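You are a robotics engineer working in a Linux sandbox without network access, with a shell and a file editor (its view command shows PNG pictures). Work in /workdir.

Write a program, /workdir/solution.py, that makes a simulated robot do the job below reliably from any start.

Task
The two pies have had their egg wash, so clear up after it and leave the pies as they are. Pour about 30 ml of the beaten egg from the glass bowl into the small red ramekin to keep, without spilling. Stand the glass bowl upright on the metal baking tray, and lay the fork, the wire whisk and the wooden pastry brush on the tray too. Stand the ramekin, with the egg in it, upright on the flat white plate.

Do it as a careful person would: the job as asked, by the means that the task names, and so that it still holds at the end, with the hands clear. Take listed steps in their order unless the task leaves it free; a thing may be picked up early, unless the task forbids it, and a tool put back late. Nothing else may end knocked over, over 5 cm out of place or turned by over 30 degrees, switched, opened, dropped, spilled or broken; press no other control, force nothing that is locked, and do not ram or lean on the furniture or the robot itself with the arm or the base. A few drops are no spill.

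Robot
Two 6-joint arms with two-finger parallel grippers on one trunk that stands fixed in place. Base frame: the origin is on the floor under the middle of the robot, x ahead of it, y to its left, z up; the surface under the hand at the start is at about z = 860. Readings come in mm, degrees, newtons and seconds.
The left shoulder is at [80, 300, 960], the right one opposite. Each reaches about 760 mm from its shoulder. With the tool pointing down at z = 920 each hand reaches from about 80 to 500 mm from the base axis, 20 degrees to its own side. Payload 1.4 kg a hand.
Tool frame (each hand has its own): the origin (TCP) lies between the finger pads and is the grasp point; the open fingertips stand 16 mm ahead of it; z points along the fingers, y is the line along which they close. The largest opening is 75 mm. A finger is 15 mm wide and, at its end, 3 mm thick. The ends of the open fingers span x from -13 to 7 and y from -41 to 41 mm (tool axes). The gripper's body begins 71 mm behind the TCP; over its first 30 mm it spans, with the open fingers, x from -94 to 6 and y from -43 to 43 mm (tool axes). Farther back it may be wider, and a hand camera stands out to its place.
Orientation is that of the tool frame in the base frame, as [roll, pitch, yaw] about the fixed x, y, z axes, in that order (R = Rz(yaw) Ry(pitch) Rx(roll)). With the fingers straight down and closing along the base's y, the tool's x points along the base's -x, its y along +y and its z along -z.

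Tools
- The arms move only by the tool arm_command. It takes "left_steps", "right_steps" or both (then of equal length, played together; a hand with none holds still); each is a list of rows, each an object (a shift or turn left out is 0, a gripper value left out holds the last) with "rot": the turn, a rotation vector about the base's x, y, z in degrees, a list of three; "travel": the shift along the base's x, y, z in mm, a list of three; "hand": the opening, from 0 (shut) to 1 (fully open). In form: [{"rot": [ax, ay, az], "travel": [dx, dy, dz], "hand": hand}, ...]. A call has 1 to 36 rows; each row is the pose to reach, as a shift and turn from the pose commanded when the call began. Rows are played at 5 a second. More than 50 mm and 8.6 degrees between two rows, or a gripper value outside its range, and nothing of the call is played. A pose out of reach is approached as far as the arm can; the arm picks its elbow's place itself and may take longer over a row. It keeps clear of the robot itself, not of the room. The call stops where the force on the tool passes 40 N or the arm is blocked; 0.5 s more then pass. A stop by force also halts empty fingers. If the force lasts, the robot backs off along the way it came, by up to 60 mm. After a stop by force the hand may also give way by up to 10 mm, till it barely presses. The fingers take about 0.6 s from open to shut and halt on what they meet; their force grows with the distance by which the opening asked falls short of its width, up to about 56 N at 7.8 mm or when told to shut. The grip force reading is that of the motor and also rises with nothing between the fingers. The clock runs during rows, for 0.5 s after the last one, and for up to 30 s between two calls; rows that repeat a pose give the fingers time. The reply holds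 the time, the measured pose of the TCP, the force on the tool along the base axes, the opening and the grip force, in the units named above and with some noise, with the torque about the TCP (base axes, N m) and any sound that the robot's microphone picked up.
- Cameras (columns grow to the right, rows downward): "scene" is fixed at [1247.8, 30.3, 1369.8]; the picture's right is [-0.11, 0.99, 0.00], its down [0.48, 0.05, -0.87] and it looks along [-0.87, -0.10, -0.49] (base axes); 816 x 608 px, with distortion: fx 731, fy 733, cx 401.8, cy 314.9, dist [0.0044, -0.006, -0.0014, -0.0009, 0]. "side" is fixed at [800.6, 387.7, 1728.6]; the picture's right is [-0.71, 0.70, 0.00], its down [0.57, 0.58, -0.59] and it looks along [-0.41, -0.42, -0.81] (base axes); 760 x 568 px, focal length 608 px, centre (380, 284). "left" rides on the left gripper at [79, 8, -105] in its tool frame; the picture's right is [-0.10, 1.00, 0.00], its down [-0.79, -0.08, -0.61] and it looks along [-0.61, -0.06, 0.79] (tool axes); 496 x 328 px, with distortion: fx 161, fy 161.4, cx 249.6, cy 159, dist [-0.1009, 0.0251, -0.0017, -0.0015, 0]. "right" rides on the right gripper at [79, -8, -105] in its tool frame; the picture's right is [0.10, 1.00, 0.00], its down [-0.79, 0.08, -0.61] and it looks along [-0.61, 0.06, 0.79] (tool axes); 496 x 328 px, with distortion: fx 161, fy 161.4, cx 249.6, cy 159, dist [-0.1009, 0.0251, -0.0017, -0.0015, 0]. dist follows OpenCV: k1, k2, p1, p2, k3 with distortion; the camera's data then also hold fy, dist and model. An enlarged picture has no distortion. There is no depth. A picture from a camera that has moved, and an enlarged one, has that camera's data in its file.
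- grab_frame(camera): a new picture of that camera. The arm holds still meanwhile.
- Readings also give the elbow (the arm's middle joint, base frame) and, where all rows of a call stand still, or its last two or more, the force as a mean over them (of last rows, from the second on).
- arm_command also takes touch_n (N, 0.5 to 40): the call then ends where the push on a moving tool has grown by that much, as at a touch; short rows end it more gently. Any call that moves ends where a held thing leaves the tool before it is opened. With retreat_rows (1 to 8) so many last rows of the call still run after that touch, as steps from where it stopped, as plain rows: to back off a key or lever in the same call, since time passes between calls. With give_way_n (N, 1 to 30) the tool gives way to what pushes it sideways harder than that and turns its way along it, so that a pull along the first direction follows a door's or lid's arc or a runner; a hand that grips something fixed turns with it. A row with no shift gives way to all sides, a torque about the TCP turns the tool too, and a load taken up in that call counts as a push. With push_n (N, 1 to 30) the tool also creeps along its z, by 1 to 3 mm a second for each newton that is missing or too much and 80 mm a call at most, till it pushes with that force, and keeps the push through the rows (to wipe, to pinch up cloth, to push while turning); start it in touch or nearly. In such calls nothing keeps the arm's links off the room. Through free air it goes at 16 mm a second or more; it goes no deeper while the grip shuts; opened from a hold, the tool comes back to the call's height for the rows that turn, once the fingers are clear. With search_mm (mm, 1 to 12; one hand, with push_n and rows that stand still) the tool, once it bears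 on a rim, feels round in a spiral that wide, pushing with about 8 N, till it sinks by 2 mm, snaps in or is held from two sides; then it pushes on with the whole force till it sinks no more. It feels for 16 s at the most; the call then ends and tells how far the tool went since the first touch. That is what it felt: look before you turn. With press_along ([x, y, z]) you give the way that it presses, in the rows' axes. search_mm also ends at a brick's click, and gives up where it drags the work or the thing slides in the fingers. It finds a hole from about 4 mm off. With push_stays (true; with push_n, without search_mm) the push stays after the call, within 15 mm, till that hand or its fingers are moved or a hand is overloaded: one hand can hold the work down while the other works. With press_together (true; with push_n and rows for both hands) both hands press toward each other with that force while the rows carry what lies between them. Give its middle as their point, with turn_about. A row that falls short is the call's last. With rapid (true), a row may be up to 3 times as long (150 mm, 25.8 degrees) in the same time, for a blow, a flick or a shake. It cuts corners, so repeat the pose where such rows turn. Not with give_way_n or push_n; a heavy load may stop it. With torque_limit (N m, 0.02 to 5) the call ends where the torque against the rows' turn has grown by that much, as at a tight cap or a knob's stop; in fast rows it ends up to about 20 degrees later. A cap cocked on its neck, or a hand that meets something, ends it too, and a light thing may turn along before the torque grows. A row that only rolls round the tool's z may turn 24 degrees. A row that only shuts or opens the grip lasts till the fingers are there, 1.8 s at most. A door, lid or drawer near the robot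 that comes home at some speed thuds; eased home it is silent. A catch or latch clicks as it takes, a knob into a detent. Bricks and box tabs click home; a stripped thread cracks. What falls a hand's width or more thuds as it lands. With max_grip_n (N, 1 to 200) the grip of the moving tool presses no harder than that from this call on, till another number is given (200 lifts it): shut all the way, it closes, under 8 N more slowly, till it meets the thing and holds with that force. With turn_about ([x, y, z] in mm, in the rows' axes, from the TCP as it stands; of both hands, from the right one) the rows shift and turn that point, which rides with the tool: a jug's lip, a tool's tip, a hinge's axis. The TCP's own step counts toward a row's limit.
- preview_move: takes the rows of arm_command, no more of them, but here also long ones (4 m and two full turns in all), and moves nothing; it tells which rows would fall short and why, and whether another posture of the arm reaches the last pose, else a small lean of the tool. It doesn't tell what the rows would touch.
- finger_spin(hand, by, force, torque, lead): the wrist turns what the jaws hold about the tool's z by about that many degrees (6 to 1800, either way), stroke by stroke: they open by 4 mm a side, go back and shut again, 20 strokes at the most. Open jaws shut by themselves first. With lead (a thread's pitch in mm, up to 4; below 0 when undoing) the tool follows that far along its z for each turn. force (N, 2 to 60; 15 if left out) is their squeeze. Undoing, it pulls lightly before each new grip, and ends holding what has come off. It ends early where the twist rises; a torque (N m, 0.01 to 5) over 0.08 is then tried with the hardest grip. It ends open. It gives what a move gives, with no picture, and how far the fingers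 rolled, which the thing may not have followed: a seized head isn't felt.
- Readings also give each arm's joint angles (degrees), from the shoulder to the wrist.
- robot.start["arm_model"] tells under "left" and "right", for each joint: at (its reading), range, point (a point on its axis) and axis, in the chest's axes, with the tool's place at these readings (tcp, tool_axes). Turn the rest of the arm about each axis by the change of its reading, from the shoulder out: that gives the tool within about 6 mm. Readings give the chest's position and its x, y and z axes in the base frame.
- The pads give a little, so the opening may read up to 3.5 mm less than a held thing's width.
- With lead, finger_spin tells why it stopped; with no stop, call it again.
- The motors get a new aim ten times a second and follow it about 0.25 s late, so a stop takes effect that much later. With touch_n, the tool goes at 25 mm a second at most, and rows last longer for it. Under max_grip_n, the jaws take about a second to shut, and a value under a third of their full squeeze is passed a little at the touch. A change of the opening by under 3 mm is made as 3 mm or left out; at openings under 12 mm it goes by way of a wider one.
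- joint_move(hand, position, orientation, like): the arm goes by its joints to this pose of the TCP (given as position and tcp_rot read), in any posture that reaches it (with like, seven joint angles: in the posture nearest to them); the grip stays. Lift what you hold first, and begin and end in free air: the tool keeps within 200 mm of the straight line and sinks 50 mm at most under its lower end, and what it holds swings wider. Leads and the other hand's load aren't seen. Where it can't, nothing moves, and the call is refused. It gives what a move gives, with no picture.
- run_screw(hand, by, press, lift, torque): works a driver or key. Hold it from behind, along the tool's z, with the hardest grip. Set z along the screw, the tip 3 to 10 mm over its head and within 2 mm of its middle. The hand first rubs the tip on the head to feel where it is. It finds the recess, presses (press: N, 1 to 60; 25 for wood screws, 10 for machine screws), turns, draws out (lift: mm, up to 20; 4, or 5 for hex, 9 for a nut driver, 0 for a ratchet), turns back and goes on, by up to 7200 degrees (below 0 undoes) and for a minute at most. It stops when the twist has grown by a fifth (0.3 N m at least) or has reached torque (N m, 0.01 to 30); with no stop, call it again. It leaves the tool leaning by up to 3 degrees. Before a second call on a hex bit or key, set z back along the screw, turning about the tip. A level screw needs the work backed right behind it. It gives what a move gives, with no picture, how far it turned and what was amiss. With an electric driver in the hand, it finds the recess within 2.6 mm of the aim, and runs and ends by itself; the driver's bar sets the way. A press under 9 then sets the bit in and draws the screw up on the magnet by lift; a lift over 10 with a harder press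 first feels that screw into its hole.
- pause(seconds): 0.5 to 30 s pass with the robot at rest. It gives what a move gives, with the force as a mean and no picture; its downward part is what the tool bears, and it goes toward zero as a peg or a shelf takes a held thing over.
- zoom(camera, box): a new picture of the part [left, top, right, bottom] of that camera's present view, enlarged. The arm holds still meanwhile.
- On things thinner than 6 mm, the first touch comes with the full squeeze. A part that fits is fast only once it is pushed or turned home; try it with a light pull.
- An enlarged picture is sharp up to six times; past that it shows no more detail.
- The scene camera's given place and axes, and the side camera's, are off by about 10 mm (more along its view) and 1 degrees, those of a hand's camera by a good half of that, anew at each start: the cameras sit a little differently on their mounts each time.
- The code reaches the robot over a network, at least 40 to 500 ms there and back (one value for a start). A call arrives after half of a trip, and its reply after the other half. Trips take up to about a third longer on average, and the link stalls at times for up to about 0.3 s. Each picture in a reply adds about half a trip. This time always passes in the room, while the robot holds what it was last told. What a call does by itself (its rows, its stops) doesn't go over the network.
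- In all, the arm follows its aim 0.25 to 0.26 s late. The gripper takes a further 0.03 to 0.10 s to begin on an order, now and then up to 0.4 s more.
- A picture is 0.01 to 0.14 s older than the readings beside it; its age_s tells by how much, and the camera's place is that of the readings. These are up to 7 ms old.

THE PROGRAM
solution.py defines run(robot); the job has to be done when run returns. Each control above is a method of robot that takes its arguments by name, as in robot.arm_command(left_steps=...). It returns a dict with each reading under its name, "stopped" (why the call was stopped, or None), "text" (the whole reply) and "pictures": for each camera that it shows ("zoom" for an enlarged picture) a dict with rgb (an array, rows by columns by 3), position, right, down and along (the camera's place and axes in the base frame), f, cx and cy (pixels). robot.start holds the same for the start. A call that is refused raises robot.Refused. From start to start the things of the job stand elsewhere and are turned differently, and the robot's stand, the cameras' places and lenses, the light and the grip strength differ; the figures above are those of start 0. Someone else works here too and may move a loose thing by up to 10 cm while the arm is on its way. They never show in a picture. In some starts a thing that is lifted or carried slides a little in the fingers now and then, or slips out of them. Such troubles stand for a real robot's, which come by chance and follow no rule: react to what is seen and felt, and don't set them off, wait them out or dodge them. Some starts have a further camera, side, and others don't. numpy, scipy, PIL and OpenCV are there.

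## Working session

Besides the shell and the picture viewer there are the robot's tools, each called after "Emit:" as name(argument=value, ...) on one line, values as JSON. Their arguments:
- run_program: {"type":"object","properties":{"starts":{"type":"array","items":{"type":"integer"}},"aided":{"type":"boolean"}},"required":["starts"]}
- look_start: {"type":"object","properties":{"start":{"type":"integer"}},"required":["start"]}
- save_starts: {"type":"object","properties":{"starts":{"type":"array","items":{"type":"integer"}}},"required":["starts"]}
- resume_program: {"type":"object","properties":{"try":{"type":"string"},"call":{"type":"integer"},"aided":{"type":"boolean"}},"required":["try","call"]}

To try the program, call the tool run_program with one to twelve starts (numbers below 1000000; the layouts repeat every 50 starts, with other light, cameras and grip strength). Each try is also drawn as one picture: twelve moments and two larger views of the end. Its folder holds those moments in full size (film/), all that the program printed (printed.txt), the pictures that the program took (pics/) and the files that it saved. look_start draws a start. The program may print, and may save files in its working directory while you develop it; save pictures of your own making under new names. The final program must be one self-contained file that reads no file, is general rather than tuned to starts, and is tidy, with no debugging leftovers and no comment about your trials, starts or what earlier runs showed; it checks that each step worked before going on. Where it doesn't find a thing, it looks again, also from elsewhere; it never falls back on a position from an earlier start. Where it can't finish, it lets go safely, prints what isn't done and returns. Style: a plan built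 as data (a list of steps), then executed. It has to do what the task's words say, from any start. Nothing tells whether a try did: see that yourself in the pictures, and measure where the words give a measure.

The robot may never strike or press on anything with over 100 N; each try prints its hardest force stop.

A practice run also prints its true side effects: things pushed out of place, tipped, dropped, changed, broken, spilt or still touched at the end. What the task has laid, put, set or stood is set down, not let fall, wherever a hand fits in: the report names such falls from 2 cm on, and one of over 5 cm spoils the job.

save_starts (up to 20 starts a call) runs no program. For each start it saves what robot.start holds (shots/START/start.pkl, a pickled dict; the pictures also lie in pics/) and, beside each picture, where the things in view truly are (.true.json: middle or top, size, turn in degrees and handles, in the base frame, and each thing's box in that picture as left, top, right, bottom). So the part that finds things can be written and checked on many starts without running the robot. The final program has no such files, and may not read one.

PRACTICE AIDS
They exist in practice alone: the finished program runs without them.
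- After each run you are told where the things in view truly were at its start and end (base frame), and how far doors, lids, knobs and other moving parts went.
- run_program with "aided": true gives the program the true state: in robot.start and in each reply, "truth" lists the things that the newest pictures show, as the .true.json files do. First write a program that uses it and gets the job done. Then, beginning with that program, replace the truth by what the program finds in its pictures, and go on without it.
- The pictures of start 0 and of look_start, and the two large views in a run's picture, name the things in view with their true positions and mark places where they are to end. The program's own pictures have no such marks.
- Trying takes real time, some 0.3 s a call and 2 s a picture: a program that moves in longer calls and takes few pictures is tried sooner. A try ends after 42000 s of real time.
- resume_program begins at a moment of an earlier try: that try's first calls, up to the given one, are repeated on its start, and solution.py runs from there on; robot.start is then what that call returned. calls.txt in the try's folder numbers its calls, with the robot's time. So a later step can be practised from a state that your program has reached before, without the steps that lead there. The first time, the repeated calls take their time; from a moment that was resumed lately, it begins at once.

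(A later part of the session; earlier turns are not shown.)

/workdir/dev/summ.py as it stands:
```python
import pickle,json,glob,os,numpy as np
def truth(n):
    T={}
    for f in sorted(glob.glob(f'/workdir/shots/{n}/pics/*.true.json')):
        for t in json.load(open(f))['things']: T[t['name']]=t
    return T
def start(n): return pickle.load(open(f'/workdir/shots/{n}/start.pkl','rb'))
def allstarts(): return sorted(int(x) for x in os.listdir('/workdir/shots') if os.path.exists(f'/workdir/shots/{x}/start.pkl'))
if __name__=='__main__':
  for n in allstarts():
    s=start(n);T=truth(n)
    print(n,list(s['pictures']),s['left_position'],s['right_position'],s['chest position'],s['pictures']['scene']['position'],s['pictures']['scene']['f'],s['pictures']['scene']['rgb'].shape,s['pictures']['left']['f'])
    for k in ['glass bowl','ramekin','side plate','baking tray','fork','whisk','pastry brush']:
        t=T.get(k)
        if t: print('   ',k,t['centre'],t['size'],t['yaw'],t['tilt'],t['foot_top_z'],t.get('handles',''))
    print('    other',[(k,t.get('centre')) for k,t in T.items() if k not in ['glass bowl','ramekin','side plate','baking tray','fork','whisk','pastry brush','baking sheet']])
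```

```bash
cd /workdir; cat > dev/s2.py <<'E'
from summ import *
for n in allstarts():
    s=start(n);T=truth(n)
    o=[]
    for k in ['glass bowl','ramekin','side plate','baking tray','fork','whisk','pastry brush']:
        t=T.get(k)
        o.append('%4d %4d %4d'%(t['centre'][0],t['centre'][1],t['yaw']) if t else '       -      ')
    print('%3d'%n,len(s['pictures']),' | '.join(o), T['ramekin']['foot_top_z'],np.round(s['pictures']['scene']['position']))
E
python3 dev/s2.py
python3 - <<'E'
import cv2,numpy as np,sys
sys.path.insert(0,'/workdir/dev')
from summ import *
ns=allstarts()
for j in range(0,len(ns),12):
    ims=[]
    for n in ns[j:j+12]:
        im=cv2.resize(start(n)['pictures']['scene']['rgb'][:,:,::-1],(544,405),interpolation=cv2.INTER_AREA)
        cv2.putText(im,str(n),(5,25),0,0.8,(0,255,255),2); ims.append(im)
    while len(ims)<12: ims.append(ims[0]*0)
    cv2.imwrite(f'/workdir/view/sc{j//12}.jpg',np.vstack([np.hstack(ims[i:i+3]) for i in range(0,12,3)]))
E
```

```text
  0 4  421  217   90 |  530  120   90 |  700  160   90 |  580 -150   90 |  320 -127   83 |  390 -150   90 |  321  101  -87 [860.0, 906.0] [1248.   30. 1370.]
  1 4  421  267   90 |  530  170   90 |  700  210   90 |  580 -100   90 |  306 -116   88 |  390 -100   90 |  321  151  -87 [860.0, 906.0] [1235. -227. 1258.]
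  2 4  391  293  176 |  508  135  -26 |  750  160   90 |  620 -152  -89 |  352  -92  -90 |  440 -150   90 |  371  101  -87 [860.0, 906.0] [1164.  498. 1359.]
  3 4  421  217   90 |  538  143    4 |  700  160   90 |  580 -150   90 |  320 -135   90 |  382 -177  -87 |  321  101  -87 [860.0, 906.0] [1342.  690. 1472.]
  4 4  387  285 -154 |  580   70   90 |  750  110   90 |  630 -200   90 |  370 -185   90 |  440 -200   90 |  371   51  -87 [860.0, 906.0] [1340. -127. 1396.]
  5 4  421  267   90 |  530  170   90 |  700  210   90 |  580 -100   90 |  324  -66  -99 |  390 -100   90 |  321  151  -87 [860.0, 906.0] [1011. -537. 1369.]
  6 4  421  217   90 |  530  120   90 |  700  160   90 |  580 -150   90 |  324 -113   85 |  390 -150   90 |  321  101  -87 [860.0, 906.0] [1166. -449. 1259.]
  8 4  421  267   90 |  530  170   90 |  700  210   90 |  580 -100   90 |  320  -85   90 |  390 -141  -88 |  321  151  -87 [860.0, 906.0] [1350.  -72. 1170.]
  9 4  346  287 -175 |  530  120   90 |  700  160   90 |  580 -150   90 |  320 -135   90 |  393 -139  -90 |  321  101  -87 [860.0, 906.0] [1148. -517. 1196.]
 10 4  407  192  -90 |  529  139   92 |  700  160   90 |  580 -150   90 |  312 -156 -105 |  390 -150   90 |  321  101  -87 [860.0, 906.0] [1262.   15. 1328.]
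 11 4  421  217   90 |  530  120   90 |  700  160   90 |  580 -150   90 |  313 -124   92 |  387 -187   86 |  321  101  -87 [860.0, 906.0] [1193. -308. 1370.]
 12 4  421  217   90 |  530  120   90 |  700  160   90 |  580 -150   90 |  317 -141  -94 |  390 -150   90 |  321  101  -87 [860.0, 906.0] [1506.  339. 1526.]
 13 4  421  217   90 |  530  120   90 |  700  160   90 |  580 -150   90 |  320 -135   90 |  387 -174   92 |  321  101  -87 [860.0, 906.0] [1248.  -48. 1370.]
 14 4  418  177   -3 |  536  147   89 |  700  160   90 |  580 -150   90 |  313 -186  -95 |  390 -150   90 |  321  101  -87 [860.0, 906.0] [1393. -702. 1365.]
 15 4  421  217   90 |  530  120   90 |  700  160   90 |  580 -150   90 |  318  -96   79 |  390 -150   90 |  321  101  -87 [860.0, 906.0] [1431.  546. 1491.]
 16 4  471  217   90 |  580  120   90 |  750  160   90 |  630 -150   90 |  370 -135   90 |  424 -241  -90 |  371  101  -87 [860.0, 906.0] [1321. -172. 1191.]
 17 4  421  217   90 |  530  120   90 |  700  160   90 |  580 -150   90 |  317 -155  104 |  390 -150   90 |  321  101  -87 [860.0, 906.0] [1247.    4. 1374.]
 18 4  471  217   90 |  580  120   90 |  750  160   90 |  630 -150   90 |  352 -151   90 |  432  -97  -90 |  371  101  -87 [860.0, 906.0] [1316.  240. 1183.]
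 19 4  421  217   90 |  530  120   90 |  700  160   90 |  580 -150   90 |  310 -145  -78 |  390 -150   90 |  321  101  -87 [860.0, 906.0] [1298.  -89. 1184.]
 20 4  471  217   90 |  580  120   90 |  750  160   90 |  630 -150   90 |  361 -110  102 |  440 -150   90 |  371  101  -87 [860.0, 906.0] [1305. -271. 1221.]
 21 4  421  217   90 |  530  120   90 |  700  160   90 |  580 -150   90 |  306 -153 -101 |  386 -163  -94 |  321  101  -87 [860.0, 906.0] [1282.  -39. 1268.]
 22 4  471  217   90 |  580  120   90 |  750  160   90 |  630 -150   90 |  361 -118 -102 |  440 -150   90 |  371  101  -87 [860.0, 906.0] [1272.  184. 1375.]
 23 4  471  267   90 |  580  170   90 |  750  210   90 |  630 -100   90 |  360 -209  101 |  440 -100   90 |  371  151  -87 [860.0, 906.0] [1307.  213. 1200.]
 24 4  471  217   90 |  580  120   90 |  750  160   90 |  630 -150   90 |  382 -172   92 |  440 -150   90 |  371  101  -87 [860.0, 906.0] [1172. -546. 1168.]
 25 4  421  217   90 |  542  132   -2 |  700  160   90 |  580 -150   90 |  306 -101  -91 |  368 -189   89 |  321  101  -87 [860.0, 906.0] [1014.  598. 1270.]
 26 4  421  217   90 |  530  120   90 |  700  160   90 |  580 -150   90 |  320 -135   90 |  396 -129  -90 |  321  101  -87 [860.0, 906.0] [ 855. -705. 1381.]
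 27 4  421  217   90 |  530  120   90 |  700  160   90 |  580 -150   90 |  320 -135   90 |  383 -209  -94 |  321  101  -87 [860.0, 906.0] [1241.  -28. 1361.]
 28 4  421  217   90 |  530  120   90 |  700  160   90 |  580 -150   90 |  314 -121  -98 |  390 -150   90 |  321  101  -87 [860.0, 906.0] [1365.  621. 1534.]
 29 4  471  267   90 |  590  159  -87 |  750  210   90 |  630 -100   90 |  370  -85   90 |  440 -100   90 |  371  151  -87 [860.0, 906.0] [1210. -298. 1385.]
 30 4  471  217   90 |  594  140   90 |  750  160   90 |  630 -150   90 |  371  -94  -89 |  440 -150   90 |  371  101  -87 [860.0, 906.0] [1292. -228. 1310.]
 31 4  421  217   90 |  530  120   90 |  700  160   90 |  580 -150   90 |  310 -118   89 |  390 -150   90 |  321  101  -87 [860.0, 906.0] [1432. -580. 1474.]
 32 4  413  179  176 |  530  120   90 |  700  160   90 |  580 -150   90 |  320 -135   90 |  386  -87  -88 |  321  101  -87 [860.0, 906.0] [1116. -471. 1354.]
 33 4  416  167   91 |  530  120   90 |  700  160   90 |  580 -150   90 |  312 -185 -100 |  388 -187  -87 |  321  101  -87 [860.0, 906.0] [1268.   61. 1180.]
 34 4  421  217   90 |  530  120   90 |  700  160   90 |  580 -150   90 |  321 -163   95 |  390 -150   90 |  321  101  -87 [860.0, 906.0] [1237. -312. 1240.]
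 35 4  421  217   90 |  530  120   90 |  700  160   90 |  580 -150   90 |  325 -128   91 |  390 -150   90 |  321  101  -87 [860.0, 906.0] [1112.  445. 1362.]
 36 4  421  217   90 |  540  142  -92 |  700  160   90 |  580 -150   90 |  312  -95   88 |  390 -150   90 |  321  101  -87 [860.0, 906.0] [1246.   81. 1366.]
 38 4  421  217   90 |  530  120   90 |  700  160   90 |  580 -150   90 |  320 -135   90 |  378 -189  -89 |  321  101  -87 [860.0, 906.0] [1202.  266. 1355.]
 39 4  421  217   90 |  530  120   90 |  700  160   90 |  580 -150   90 |  321 -131  -80 |  390 -150   90 |  321  101  -87 [860.0, 906.0] [1167. -407. 1324.]
 40 4  388  259  -31 |  470   74  -16 |  750  110   90 |  630 -200   90 |  361 -166   81 |  439 -143  -94 |  371   51  -87 [860.0, 906.0] [1082. -661. 1307.]
 41 4  430  218 -179 |  550   27 -108 |  800   60   90 |  680 -250   90 |  403 -270  -97 |  492 -272   89 |  421    1  -87 [860.0, 906.0] [1337. -433. 1334.]
 42 4  471  267   90 |  589  169 -173 |  750  210   90 |  630 -100   90 |  373 -167   83 |  440 -100   90 |  371  151  -87 [860.0, 906.0] [1262. -208. 1340.]
 43 4  471  267   90 |  580  170   90 |  750  210   90 |  630 -100   90 |  366 -113   87 |  440 -100   90 |  371  151  -87 [860.0, 906.0] [1064. -552. 1337.]
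 44 4  471  217   90 |  580  120   90 |  750  160   90 |  630 -150   90 |  370 -135   90 |  441 -113  -89 |  371  101  -87 [860.0, 906.0] [1083.  571. 1315.]
 47 4  395  344  179 |  580  170   90 |  750  210   90 |  630 -100   90 |  366  -55 -103 |  440 -100   90 |  371  151  -87 [860.0, 906.0] [1135. -525. 1231.]
 48 4  421  217   90 |  530  120   90 |  700  160   90 |  580 -150   90 |  316 -125  -82 |  390 -150   90 |  321  101  -87 [860.0, 906.0] [1258.   18. 1345.]
 49 4  421  217   90 |  530  120   90 |  700  160   90 |  580 -150   90 |  317 -158  -82 |  391 -124  -94 |  321  101  -87 [860.0, 906.0] [1284.  -71. 1254.]
 87 4  400  242  -81 |  473   65    8 |  750  110   90 |  630 -200   90 |  368 -219   93 |  440 -200   90 |  371   51  -87 [860.0, 906.0] [1288.  262. 1317.]
100 4  421  217   90 |  530  120   90 |  700  160   90 |  580 -150   90 |  320 -127   83 |  390 -150   90 |  321  101  -87 [860.0, 906.0] [1169.  327. 1382.]
101 4  421  267   90 |  530  170   90 |  700  210   90 |  580 -100   90 |  306 -116   88 |  390 -100   90 |  321  151  -87 [860.0, 906.0] [1266.  -98. 1240.]
102 4  391  293  176 |  508  135  -26 |  750  160   90 |  620 -152  -89 |  352  -92  -90 |  440 -150   90 |  371  101  -87 [860.0, 906.0] [1498.  556. 1514.]
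103 4  421  217   90 |  538  143    4 |  700  160   90 |  580 -150   90 |  320 -135   90 |  382 -177  -87 |  321  101  -87 [860.0, 906.0] [1200.  309. 1321.]
104 4  387  285 -154 |  580   70   90 |  750  110   90 |  630 -200   90 |  370 -185   90 |  440 -200   90 |  371   51  -87 [860.0, 906.0] [1194. -514. 1351.]
105 4  421  267   90 |  530  170   90 |  700  210   90 |  580 -100   90 |  324  -66  -99 |  390 -100   90 |  321  151  -87 [860.0, 906.0] [1087. -443. 1371.]
106 4  421  217   90 |  530  120   90 |  700  160   90 |  580 -150   90 |  324 -113   85 |  390 -150   90 |  321  101  -87 [860.0, 906.0] [1555. -402. 1364.]
108 4  421  267   90 |  530  170   90 |  700  210   90 |  580 -100   90 |  320  -85   90 |  390 -141  -88 |  321  151  -87 [860.0, 906.0] [1352.  225. 1246.]
```

View /workdir/view/sc0.jpg

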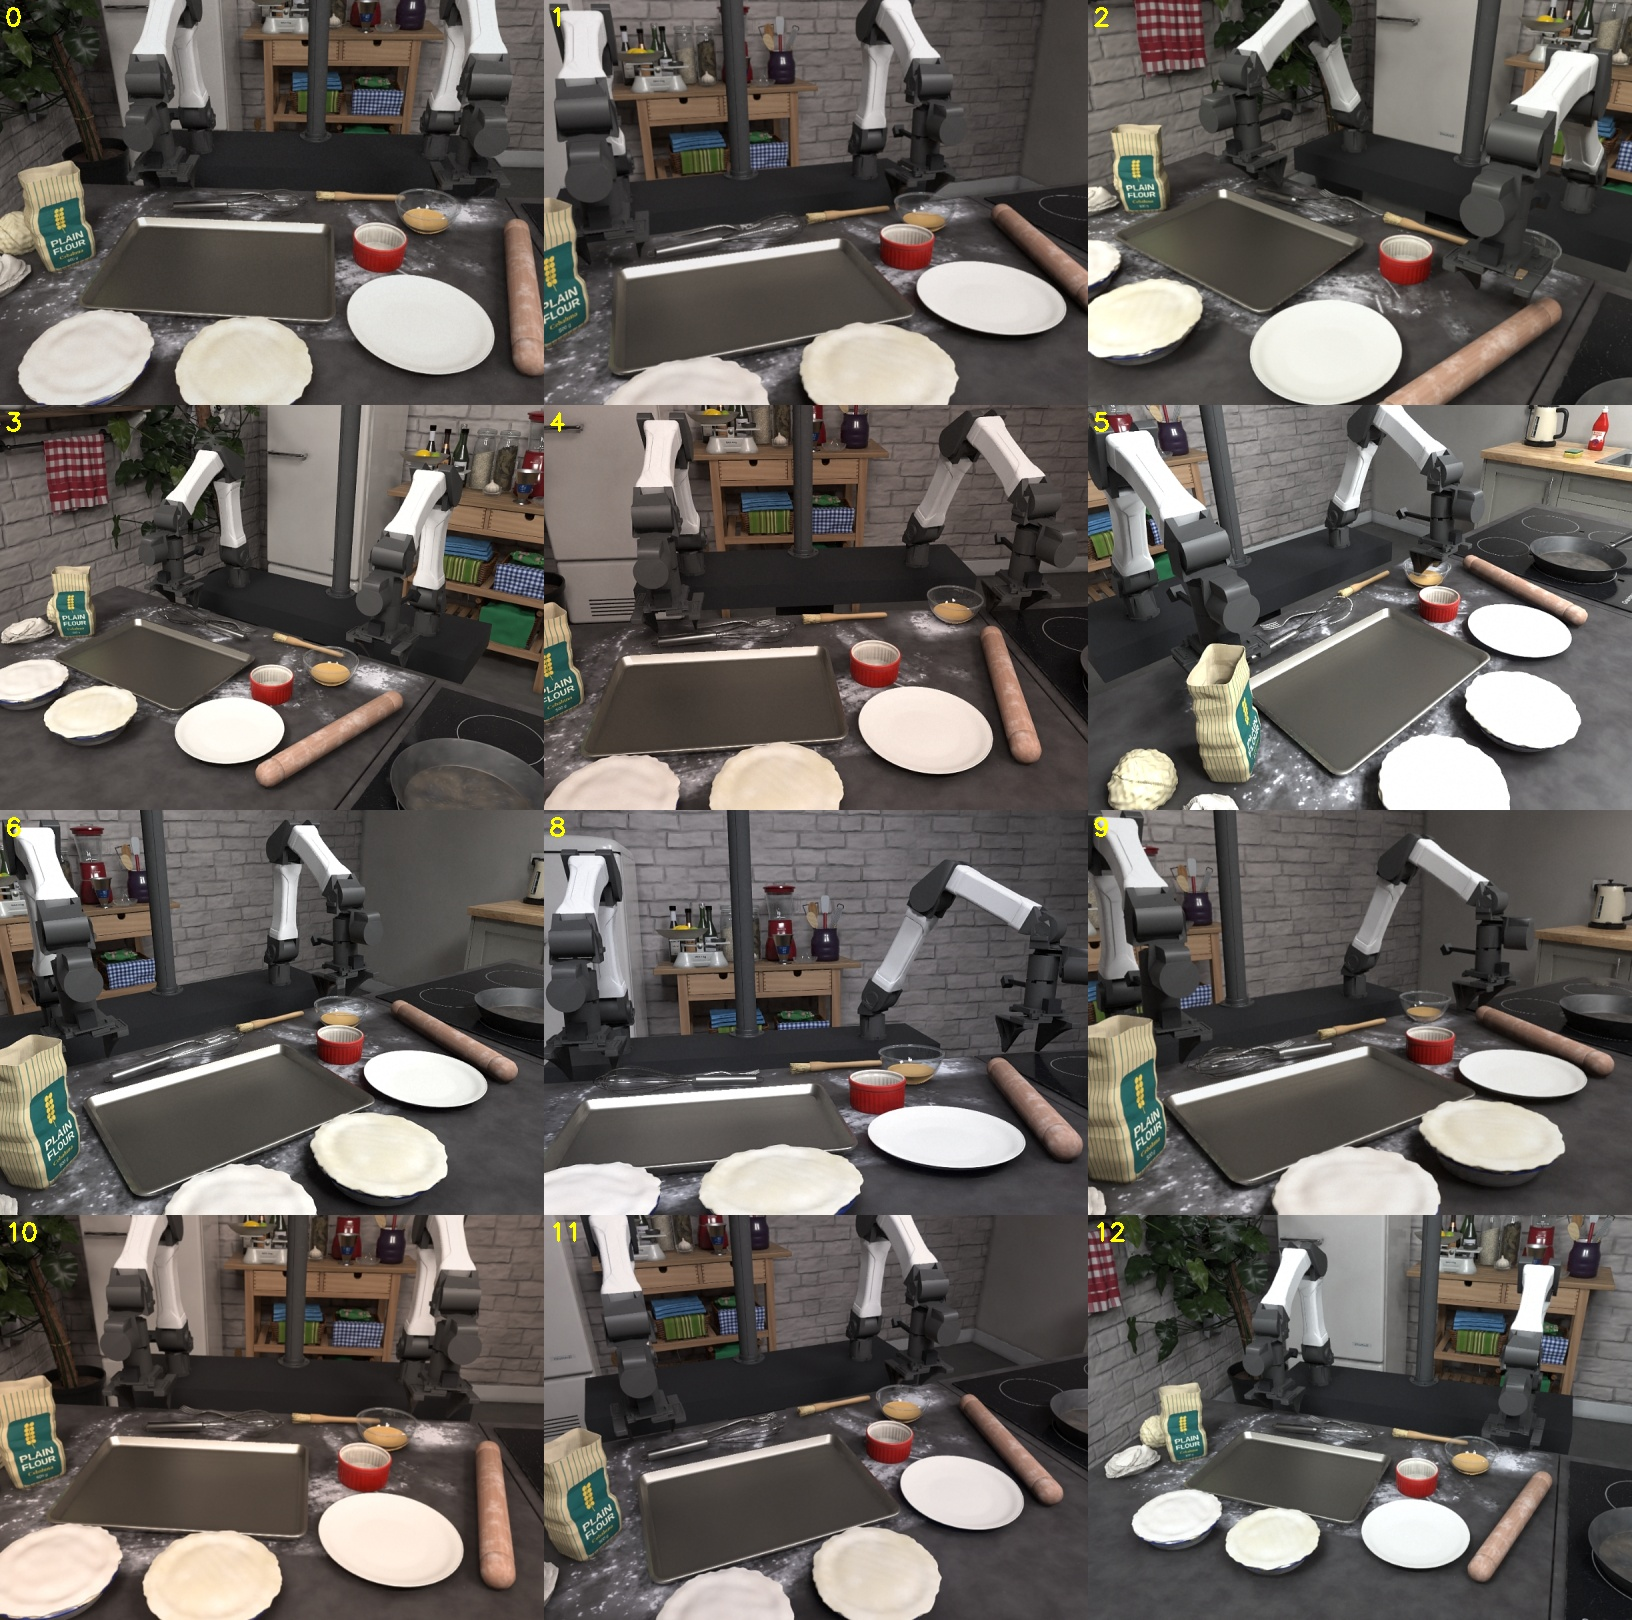

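View /workdir/view/sc3.jpg

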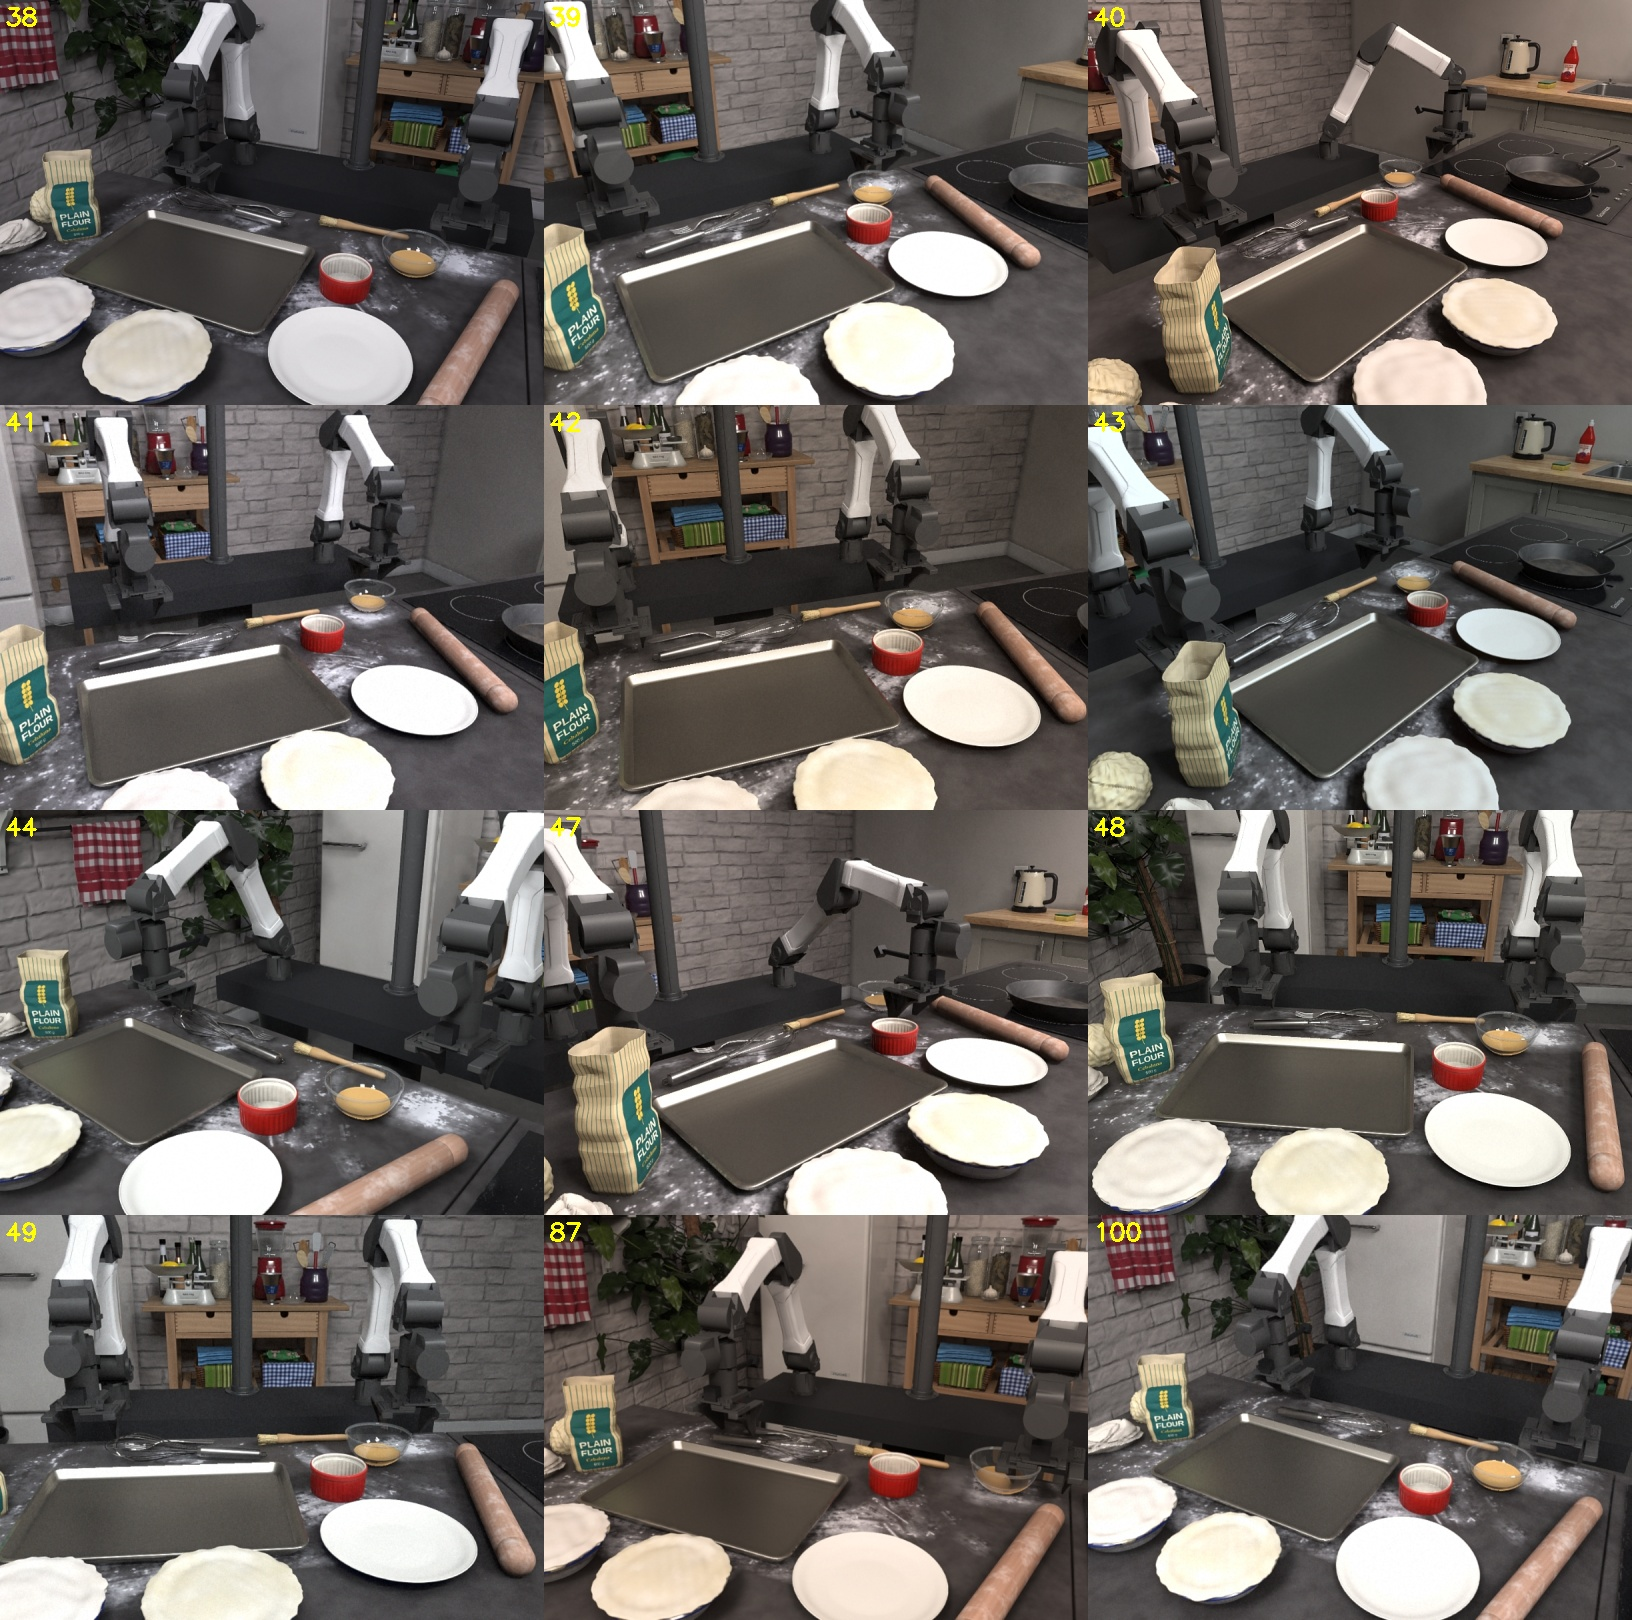

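```bash
cd /workdir; cat > solution.py <<'E'
import numpy as np, pickle, time
def proj(p,X):
    d=np.asarray(X,float)-p['position']; z=d@p['along']
    return np.array([p['cx']+p['f']*(d@p['right'])/z, p['cy']+p['f']*(d@p['down'])/z])
def run(robot):
    s=robot.start
    print([k for k in s], dir(robot))
    print(s.get('truth'))
    rows=[{'travel':[0,0,200*(i+1)/8]} for i in range(8)]
    t=time.time()
    r=robot.arm_command(left_steps=rows,right_steps=rows)
    print(time.time()-t, r['text'], list(r), list(r['pictures']))
    r=robot.pause(seconds=1); print(r['text'])
    r=robot.preview_move(left_steps=[{'travel':[400,0,0]}]); print(r)
    sc=s['pictures']['scene']
    out=[]
    for X,w in (([421,217,887],68),([530,120,883],68),([700,160,870],130),([350,-150,870],120),([321,101,869],80)):
        u,v=proj(sc,X)
        t=time.time()
        r=robot.zoom(camera='scene',box=[int(u-w),int(v-w*.75),int(u+w),int(v+w*.75)])
        print(time.time()-t,r['text'],{k:(v if k!='rgb' else v.shape) for k,v in r['pictures']['zoom'].items()})
    sc=s['pictures']['side']
    for X,w in (([421,217,887],63),([530,120,883],63),([350,-150,870],80)):
        u,v=proj(sc,X)
        r=robot.zoom(camera='side',box=[int(u-w),int(v-w*.75),int(u+w),int(v+w*.75)])
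    for c in ('left','right'):
        t=time.time()
        r=robot.grab_frame(camera=c); print(time.time()-t,r['text'],list(r))
        r=robot.zoom(camera=c,box=[0,0,496,328]); print({k:(v if k!='rgb' else v.shape) for k,v in r['pictures']['zoom'].items()})
        r=robot.zoom(camera=c,box=[248,100,496,264]); print({k:(v if k!='rgb' else v.shape) for k,v in r['pictures']['zoom'].items()})
    print(r.get('truth'))
E
```

```text
(no output)
```

Emit:
run_program(starts=[0], aided=true)

```text
start 0: the program ran to its end; ended at 7 s after 17 calls; force stops 0; side effects: none; picture: runs/004_start0/film.png
truly, at the start (base frame, mm): glass bowl middle [421.0, 217.0, 887.0], turned 90.0 degrees; ramekin middle [530.0, 120.0, 883.0], turned 90.0 degrees; baking sheet top [580.0, -150.0, 864.0], turned 90.0 degrees; fork middle [320.0, -127.0, 866.0], turned 83.0 degrees; whisk middle [390.0, -150.0, 887.0], turned 90.0 degrees; pastry brush middle [321.0, 101.0, 869.0], turned -87.0 degrees; side plate middle [700.0, 160.0, 870.0], turned 90.0 degrees; flour bag middle [577.0, -421.0, 946.0], turned 134.0 degrees; rolling pin middle [609.0, 330.0, 881.0], turned -15.0 degrees; baking tray middle [580.0, -150.0, 869.0], turned 90.0 degrees; dough ball middle [538.0, -533.0, 884.0]; pastry trimmings middle [662.0, -506.0, 876.0]
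truly, at the end (base frame, mm): glass bowl middle [421.0, 217.0, 887.0], turned 90.0 degrees; ramekin middle [530.0, 120.0, 883.0], turned 90.0 degrees; baking sheet top [580.0, -150.0, 864.0], turned 90.0 degrees; fork middle [320.0, -127.0, 866.0], turned 83.0 degrees; whisk middle [390.0, -150.0, 887.0], turned 90.0 degrees; pastry brush middle [321.0, 101.0, 869.0], turned -87.0 degrees; side plate middle [700.0, 160.0, 870.0], turned 90.0 degrees; flour bag middle [577.0, -421.0, 946.0], turned 134.0 degrees; rolling pin middle [609.0, 330.0, 881.0], turned -15.0 degrees; baking tray middle [580.0, -150.0, 869.0], turned 90.0 degrees; dough ball middle [538.0, -533.0, 884.0]; pastry trimmings middle [662.0, -506.0, 876.0]
: array([ 0.7796, -0.0725,  0.6221]), 'along': array([ 0.6187, -0.065 , -0.7829]), 'f': 292.0, 'cx': 3.5, 'cy': 114.7, 'age_s': 0.031, 'rgb': (324, 496, 3)}
0.7111237049102783 taken ['stopped', 'text', 'taken', 'truth', 'pictures']
{'position': array([ 229.6, -309.3, 1136.6]), 'right': array([-0.0985,  0.9951,  0.0074]), 'down': array([0.7657, 0.0711, 0.6393]), 'along': array([ 0.6356,  0.0687, -0.7689]), 'f': 145.7, 'cx': 247.5, 'cy': 155.5, 'age_s': 0.048, 'rgb': (324, 496, 3)}
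{'position': array([ 229.6, -309.3, 1136.6]), 'right': array([-0.0985,  0.9951,  0.0074]), 'down': array([0.7657, 0.0711, 0.6393]), 'along': array([ 0.6356,  0.0687, -0.7689]), 'f': 292.0, 'cx': 3.5, 'cy': 114.7, 'age_s': 0.044, 'rgb': (324, 496, 3)}
[{'name': 'glass bowl', 'centre': [421.0, 217.0, 887.0], 'size': [114.0, 112.0, 55.0], 'yaw': 90.0, 'tilt': 0, 'foot_top_z': [860.0, 915.0]}, {'name': 'ramekin', 'centre': [530.0, 120.0, 883.0], 'size': [90.0, 88.0, 46.0], 'yaw': 90.0, 'tilt': 0, 'foot_top_z': [860.0, 906.0]}, {'name': 'baking sheet', 'top': [580.0, -150.0, 864.0], 'size': [355.0, 235.0], 'yaw': 90.0}, {'name': 'fork', 'centre': [320.0, -127.0, 866.0], 'size': [170.0, 24.0, 12.0], 'yaw': 83.0, 'tilt': 0, 'foot_top_z': [860.0, 872.0]}, {'name': 'whisk', 'centre': [390.0, -150.0, 887.0], 'size': [289.0, 56.0, 53.0], 'yaw': 90.0, 'tilt': 0, 'foot_top_z': [860.0, 913.0], 'handles': [[392.0, -230.0, 874.0]]}, {'name': 'pastry brush', 'centre': [321.0, 101.0, 869.0], 'size': [185.0, 19.0, 20.0], 'yaw': -87.0, 'tilt': 18, 'foot_top_z': [853.0, 884.0]}, {'name': 'side plate', 'centre': [700.0, 160.0, 870.0], 'size': [200.0, 197.0, 20.0], 'yaw': 90.0, 'tilt': 0, 'foot_top_z': [860.0, 880.0]}, {'name': 'flour bag', 'centre': [577.0, -421.0, 946.0], 'size': [98.0, 62.0, 173.0], 'yaw': 134.0, 'tilt': 0, 'foot_top_z': [860.0, 1033.0]}, {'name': 'rolling pin', 'centre': [609.0, 330.0, 881.0], 'size': [360.0, 42.0, 42.0], 'yaw': -15.0, 'tilt': 8, 'foot_top_z': [857.0, 904.0]}, {'name': 'baking tray', 'centre': [580.0, -150.0, 869.0], 'size': [390.0, 270.0, 18.0], 'yaw': 90.0, 'tilt': 0, 'foot_top_z': [860.0, 878.0]}, {'name': 'dough ball', 'centre': [538.0, -533.0, 884.0], 'corners': [[499.0, -535.0, 885.0], [538.0, -574.0, 875.0], [575.0, -531.0, 868.0], [531.0, -494.0, 865.0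]], 'top_z': 924.0}, {'name': 'pastry trimmings', 'centre': [662.0, -506.0, 876.0], 'corners': [[614.0, -519.0, 868.0], [707.0, -543.0, 875.0], [705.0, -485.0, 875.0], [625.0, -465.0, 868.0]], 'top_z': 901.0}]
```

```bash
cd /workdir/runs/004_start0; ls . pics film; cat calls.txt | cut -c1-200; cut -c1-700 printed.txt | head -80
```

```text
.:
calls.txt
film
film.png
pics
printed.txt
solution.py

film:
00_0s.png
01_0s.png
02_0s.png
03_5s.png
04_5s.png
05_5s.png
06_5s.png
07_5s.png
08_5s.png
09_7s.png
10_7s.png
11_7s.png

pics:
000_left.json
000_left.png
000_right.json
000_right.png
000_scene.json
000_scene.png
000_side.json
000_side.png
004_zoom.json
004_zoom.png
005_zoom.json
005_zoom.png
006_zoom.json
006_zoom.png
007_zoom.json
007_zoom.png
008_zoom.json
008_zoom.png
010_zoom.json
010_zoom.png
011_zoom.json
011_zoom.png
012_zoom.json
012_zoom.png
013_left.json
013_left.png
014_zoom.json
014_zoom.png
015_zoom.json
015_zoom.png
016_right.json
016_right.png
017_zoom.json
017_zoom.png
018_zoom.json
018_zoom.png
1 2.1 s arm_command
2 3.7 s pause
3 3.9 s preview_move
4 4.1 s zoom
5 4.3 s zoom
6 4.5 s zoom
7 4.8 s zoom
8 5.0 s zoom
9 5.3 s zoom
10 5.5 s zoom
11 5.8 s zoom
12 6.1 s grab_frame
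13 6.3 s zoom
14 6.6 s zoom
15 6.8 s grab_frame
16 7.1 s zoom
17 7.3 s zoom
['stopped', 'text', 'clock', 'left_position', 'left_tcp_rot', 'left_force', 'left_wrist_torque', 'left_opening', 'left_gripper_force', 'left_joint angles', 'left_elbow', 'right_position', 'right_tcp_rot', 'right_force', 'right_wrist_torque', 'right_opening', 'right_gripper_force', 'right_joint angles', 'right_elbow', 'chest position', 'chest axes', 'truth', 'pictures', 'arm_model'] ['Refused', '__class__', '__copy__', '__deepcopy__', '__delattr__', '__dict__', '__dir__', '__doc__', '__eq__', '__firstlineno__', '__format__', '__ge__', '__getattr__', '__getattribute__', '__getstate__', '__gt__', '__hash__', '__init__', '__init_subclass__', '__le__', '__lt__', '__module__', '__ne__', '__new__',
[{'name': 'glass bowl', 'centre': [421.0, 217.0, 887.0], 'size': [114.0, 112.0, 55.0], 'yaw': 90.0, 'tilt': 0, 'foot_top_z': [860.0, 915.0]}, {'name': 'ramekin', 'centre': [530.0, 120.0, 883.0], 'size': [90.0, 88.0, 46.0], 'yaw': 90.0, 'tilt': 0, 'foot_top_z': [860.0, 906.0]}, {'name': 'baking sheet', 'top': [580.0, -150.0, 864.0], 'size': [355.0, 235.0], 'yaw': 90.0}, {'name': 'fork', 'centre': [320.0, -127.0, 866.0], 'size': [170.0, 24.0, 12.0], 'yaw': 83.0, 'tilt': 0, 'foot_top_z': [860.0, 872.0]}, {'name': 'whisk', 'centre': [390.0, -150.0, 887.0], 'size': [289.0, 56.0, 53.0], 'yaw': 90.0, 'tilt': 0, 'foot_top_z': [860.0, 913.0], 'handles': [[392.0, -230.0, 874.0]]}, {'name': 'pastry bru
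1.8603789806365967 clock: 2.1
left_position: [305.8, 300.1, 1034.9]
left_tcp_rot: [-179.6, 0.7, -179.9]
left_force: [-3.1, 0.4, -2.1]
left_wrist_torque: [0.02, -0.01, -0.03]
left_opening: 75.1
left_gripper_force: 0.2
left_joint angles: [-0.3, 4.4, 0.0, 87.4, 87.5, 89.6, -0.2]
left_elbow: [99.9, 300.0, 1223.0]
left hand out of reach, approached as far as the arm can: row 7 (row 7: joint 4 at its end (1 is at the shoulder); short by 25.0 mm and 0.0 degrees)
right_position: [311.5, -299.9, 1034.9]
right_tcp_rot: [179.4, 2.0, -179.9]
right_force: [-3.4, 0.7, -4.0]
right_wrist_torque: [-0.01, -0.15, -0.02]
right_opening: 75.1
right_gripper_force: 0.1
right_joint angles: [-0.3, 4.5, 0.0, 87.0, 86.5, 89.4, -0.4]
right_elbow: [100.9, -300.0, 1223.0]
right hand out of reach, approached as far as the arm can: row 7 (row 7: joint 4 at its end (1 is at the shoulder); short by 24.0 mm and 0.0 degrees)
left joints allow a turn about the tool's z of: [120.0, -120.0]
right joints allow a turn about the tool's z of: [120.0, -120.0]
chest position: [0.2, 0.0, 960.1]
chest axes: [[1.0, 0.0, 0.0], [0.0, 1.0, 0.0], [0.0, 0.0, 1.0]] ['stopped', 'text', 'clock', 'left_position', 'left_tcp_rot', 'left_force', 'left_wrist_torque', 'left_opening', 'left_gripper_force', 'left_joint angles', 'left_elbow', 'left hand out of reach, approached as far as the arm can', 'right_position', 'right_tcp_rot', 'right_force', 'right_wrist_torque', 'right_opening', 'right_gripper_force', 'right_joint angles', 'right_elbow', 'right hand out of reach, approached as far as the arm can', "left joints allow a turn about the tool's z of", "right joints allow a turn about the tool's z of", 'chest position', 'chest axes', 'truth', 'pictures'] []
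clock: 3.7
left_position: [305.8, 300.2, 1034.9]
left_tcp_rot: [-179.6, 0.7, -179.9]
left_force: [-3.3, 0.6, -2.7]
left_mean force: [-2.94, 0.43, -2.39]
left_wrist_torque: [0.0, -0.03, -0.01]
left_opening: 75.1
left_gripper_force: 0.1
left_joint angles: [-0.3, 4.4, 0.0, 87.4, 87.5, 89.6, -0.2]
left_elbow: [99.9, 300.0, 1223.0]
right_position: [311.5, -299.9, 1034.9]
right_tcp_rot: [179.4, 2.0, -179.9]
right_force: [-4.3, 1.1, -3.2]
right_mean force: [-3.78, -0.31, -3.15]
right_wrist_torque: [-0.02, -0.16, -0.04]
right_opening: 75.1
right_gripper_force: 0.0
right_joint angles: [-0.3, 4.5, 0.0, 87.0, 86.5, 89.4, -0.4]
right_elbow: [100.9, -300.0, 1223.0]
chest position: [0.2, 0.0, 960.1]
chest axes: [[1.0, 0.0, 0.0], [0.0, 1.0, 0.0], [0.0, 0.0, 1.0]]
{'stopped': None, 'text': 'left hand would fall short: row 1 (row 1: joint 4 at its end (1 is at the shoulder); short by 376.0 mm and 0.0 degrees; no clear posture reaches the last pose from here)', 'left hand would fall short': 'row 1 (row 1: joint 4 at its end (1 is at the shoulder); short by 376.0 mm and 0.0 degrees; no clear posture reaches the last pose from here)', 'truth': [{'name': 'glass bowl', 'centre': [421.0, 217.0, 887.0], 'size': [114.0, 112.0, 55.0], 'yaw': 90.0, 'tilt': 0, 'foot_top_z': [860.0, 915.0]}, {'name': 'ramekin', 'centre': [530.0, 120.0, 883.0], 'size': [90.0, 88.0, 46.0], 'yaw': 90.0, 'tilt': 0, 'foot_top_z': [860.0, 906.0]}, {'name': 'baking sheet', 'top': [580.0,
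1.0946376323699951 5.94 times; it has an f, cx and cy of its own {'position': array([1247.8,   30.3, 1369.8]), 'right': array([-0.112 ,  0.9937,  0.    ]), 'down': array([ 0.4831,  0.0545, -0.8739]), 'along': array([-0.8684, -0.0979, -0.4861]), 'f': 4344.4, 'cx': -883.8, 'cy': 153.4, 'age_s': 0.039, 'rgb': (606, 816, 3)}
0.9697270393371582 5.95 times; it has an f, cx and cy of its own {'position': array([1247.8,   30.3, 1369.8]), 'right': array([-0.112 ,  0.9937,  0.    ]), 'down': array([ 0.4831,  0.0545, -0.8739]), 'along': array([-0.8684, -0.0979, -0.4861]), 'f': 4347.9, 'cx': -456.6, 'cy': -119.6, 'age_s': 0.022, 'rgb': (606, 816, 3)}
0.8904063701629639 3.11 times; it has an f, cx and cy of its own {'position': array([1247.8,   30.3, 1369.8]), 'right': array([-0.112 ,  0.9937,  0.    ]), 'down': array([ 0.4831,  0.0545, -0.8739]), 'along': array([-0.8684, -0.0979, -0.4861]), 'f': 2270.2, 'cx': -202.5, 'cy': -270.2, 'age_s': 0.051, 'rgb': (606, 816, 3)}
1.0319888591766357 3.37 times; it has an f, cx and cy of its own {'position': array([1247.8,   30.3, 1369.8]), 'right': array([-0.112 ,  0.9937,  0.    ]), 'down': array([ 0.4831,  0.0545, -0.8739]), 'along': array([-0.8684, -0.0979, -0.4861]), 'f': 2465.5, 'cx': 595.7, 'cy': 319.0, 'age_s': 0.024, 'rgb': (606, 816, 3)}
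0.8817052841186523 5.06 times; it has an f, cx and cy of its own {'position': array([1247.8,   30.3, 1369.8]), 'right': array([-0.112 ,  0.9937,  0.    ]), 'down': array([ 0.4831,  0.0545, -0.8739]), 'along': array([-0.8684, -0.0979, -0.4861]), 'f': 3696.6, 'cx': -205.3, 'cy': 327.1, 'age_s': 0.054, 'rgb': (606, 816, 3)}
0.634509801864624 taken ['stopped', 'text', 'taken', 'truth', 'pictures']
{'position': array([ 224.6,  308.1, 1139.9]), 'right': array([ 0.0972,  0.9952, -0.0058]), 'down': array([ 0.7796, -0.0725,  0.6221]), 'along': array([ 0.6187, -0.065 , -0.7829]), 'f': 145.7, 'cx': 247.5, 'cy': 155.5, 'age_s': 0.025, 'rgb': (324, 496, 3)}
{'position': array([ 224.6,  308.1, 1139.9]), 'right': array([ 0.0972,  0.9952, -0.0058]), 'down': array([ 0.7796, -0.0725,  0.6221]), 'along': array([ 0.6187, -0.065 , -0.7829]), 'f': 292.0, 'cx': 3.5, 'cy': 114.7, 'age_s': 0.031, 'rgb': (324, 496, 3)}
0.7111237049102783 taken ['stopped', 'text', 'taken', 'truth', 'pictures']
{'position': array([ 229.6, -309.3, 1136.6]), 'right': array([-0.0985,  0.9951,  0.0074]), 'down': array([0.7657, 0.0711, 0.6393]), 'along': array([ 0.6356,  0.0687, -0.7689]), 'f': 145.7, 'cx': 247.5, 'cy': 155.5, 'age_s': 0.048, 'rgb': (324, 496, 3)}
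{'position': array([ 229.6, -309.3, 1136.6]), 'right': array([-0.0985,  0.9951,  0.0074]), 'down': array([0.7657, 0.0711, 0.6393]), 'along': array([ 0.6356,  0.0687, -0.7689]), 'f': 292.0, 'cx': 3.5, 'cy': 114.7, 'age_s': 0.044, 'rgb': (324, 496, 3)}
[{'name': 'glass bowl', 'centre': [421.0, 217.0, 887.0], 'size': [114.0, 112.0, 55.0], 'yaw': 90.0, 'tilt': 0, 'foot_top_z': [860.0, 915.0]}, {'name': 'ramekin', 'centre': [530.0, 120.0, 883.0], 'size': [90.0, 88.0, 46.0], 'yaw': 90.0, 'tilt': 0, 'foot_top_z': [860.0, 906.0]}, {'name': 'baking sheet', 'top': [580.0, -150.0, 864.0], 'size': [355.0, 235.0], 'yaw': 90.0}, {'name': 'fork', 'centre': [320.0, -127.0, 866.0], 'size': [170.0, 24.0, 12.0], 'yaw': 83.0, 'tilt': 0, 'foot_top_z': [860.0, 872.0]}, {'name': 'whisk', 'centre': [390.0, -150.0, 887.0], 'size': [289.0, 56.0, 53.0], 'yaw': 90.0, 'tilt': 0, 'foot_top_z': [860.0, 913.0], 'handles': [[392.0, -230.0, 874.0]]}, {'name': 'pastry bru
```

```bash
cd /workdir; cat > dev/mont.py <<'E'
import sys,cv2,numpy as np,os
def mont(files,out,cols=3,w=544):
    ims=[]
    for f in files:
        im=cv2.imread(f) if isinstance(f,str) else f
        h=int(w*im.shape[0]/im.shape[1])
        im=cv2.resize(im,(w,h),interpolation=cv2.INTER_AREA if w<im.shape[1] else cv2.INTER_CUBIC)
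        if isinstance(f,str): cv2.putText(im,os.path.basename(f)[:-4],(4,16),0,0.5,(0,255,255),1)
        ims.append(im)
    H=max(i.shape[0] for i in ims)
    ims=[np.pad(i,((0,H-i.shape[0]),(0,0),(0,0))) for i in ims]
    while len(ims)%cols: ims.append(ims[0]*0)
    cv2.imwrite(out,np.vstack([np.hstack(ims[i:i+cols]) for i in range(0,len(ims),cols)]),[cv2.IMWRITE_JPEG_QUALITY,92])
if __name__=='__main__':
    mont(sys.argv[3:],'/workdir/view/m.jpg',int(sys.argv[1]),int(sys.argv[2]))
E
cd runs/004_start0/pics; python3 /workdir/dev/mont.py 2 760 004_zoom.png 005_zoom.png 007_zoom.png 008_zoom.png 010_zoom.png 012_zoom.png; cp /workdir/view/m.jpg /workdir/view/m1.jpg;  python3 /workdir/dev/mont.py 2 700 013_left.png 015_zoom.png 016_right.png 018_zoom.png
```

```text
(no output)
```

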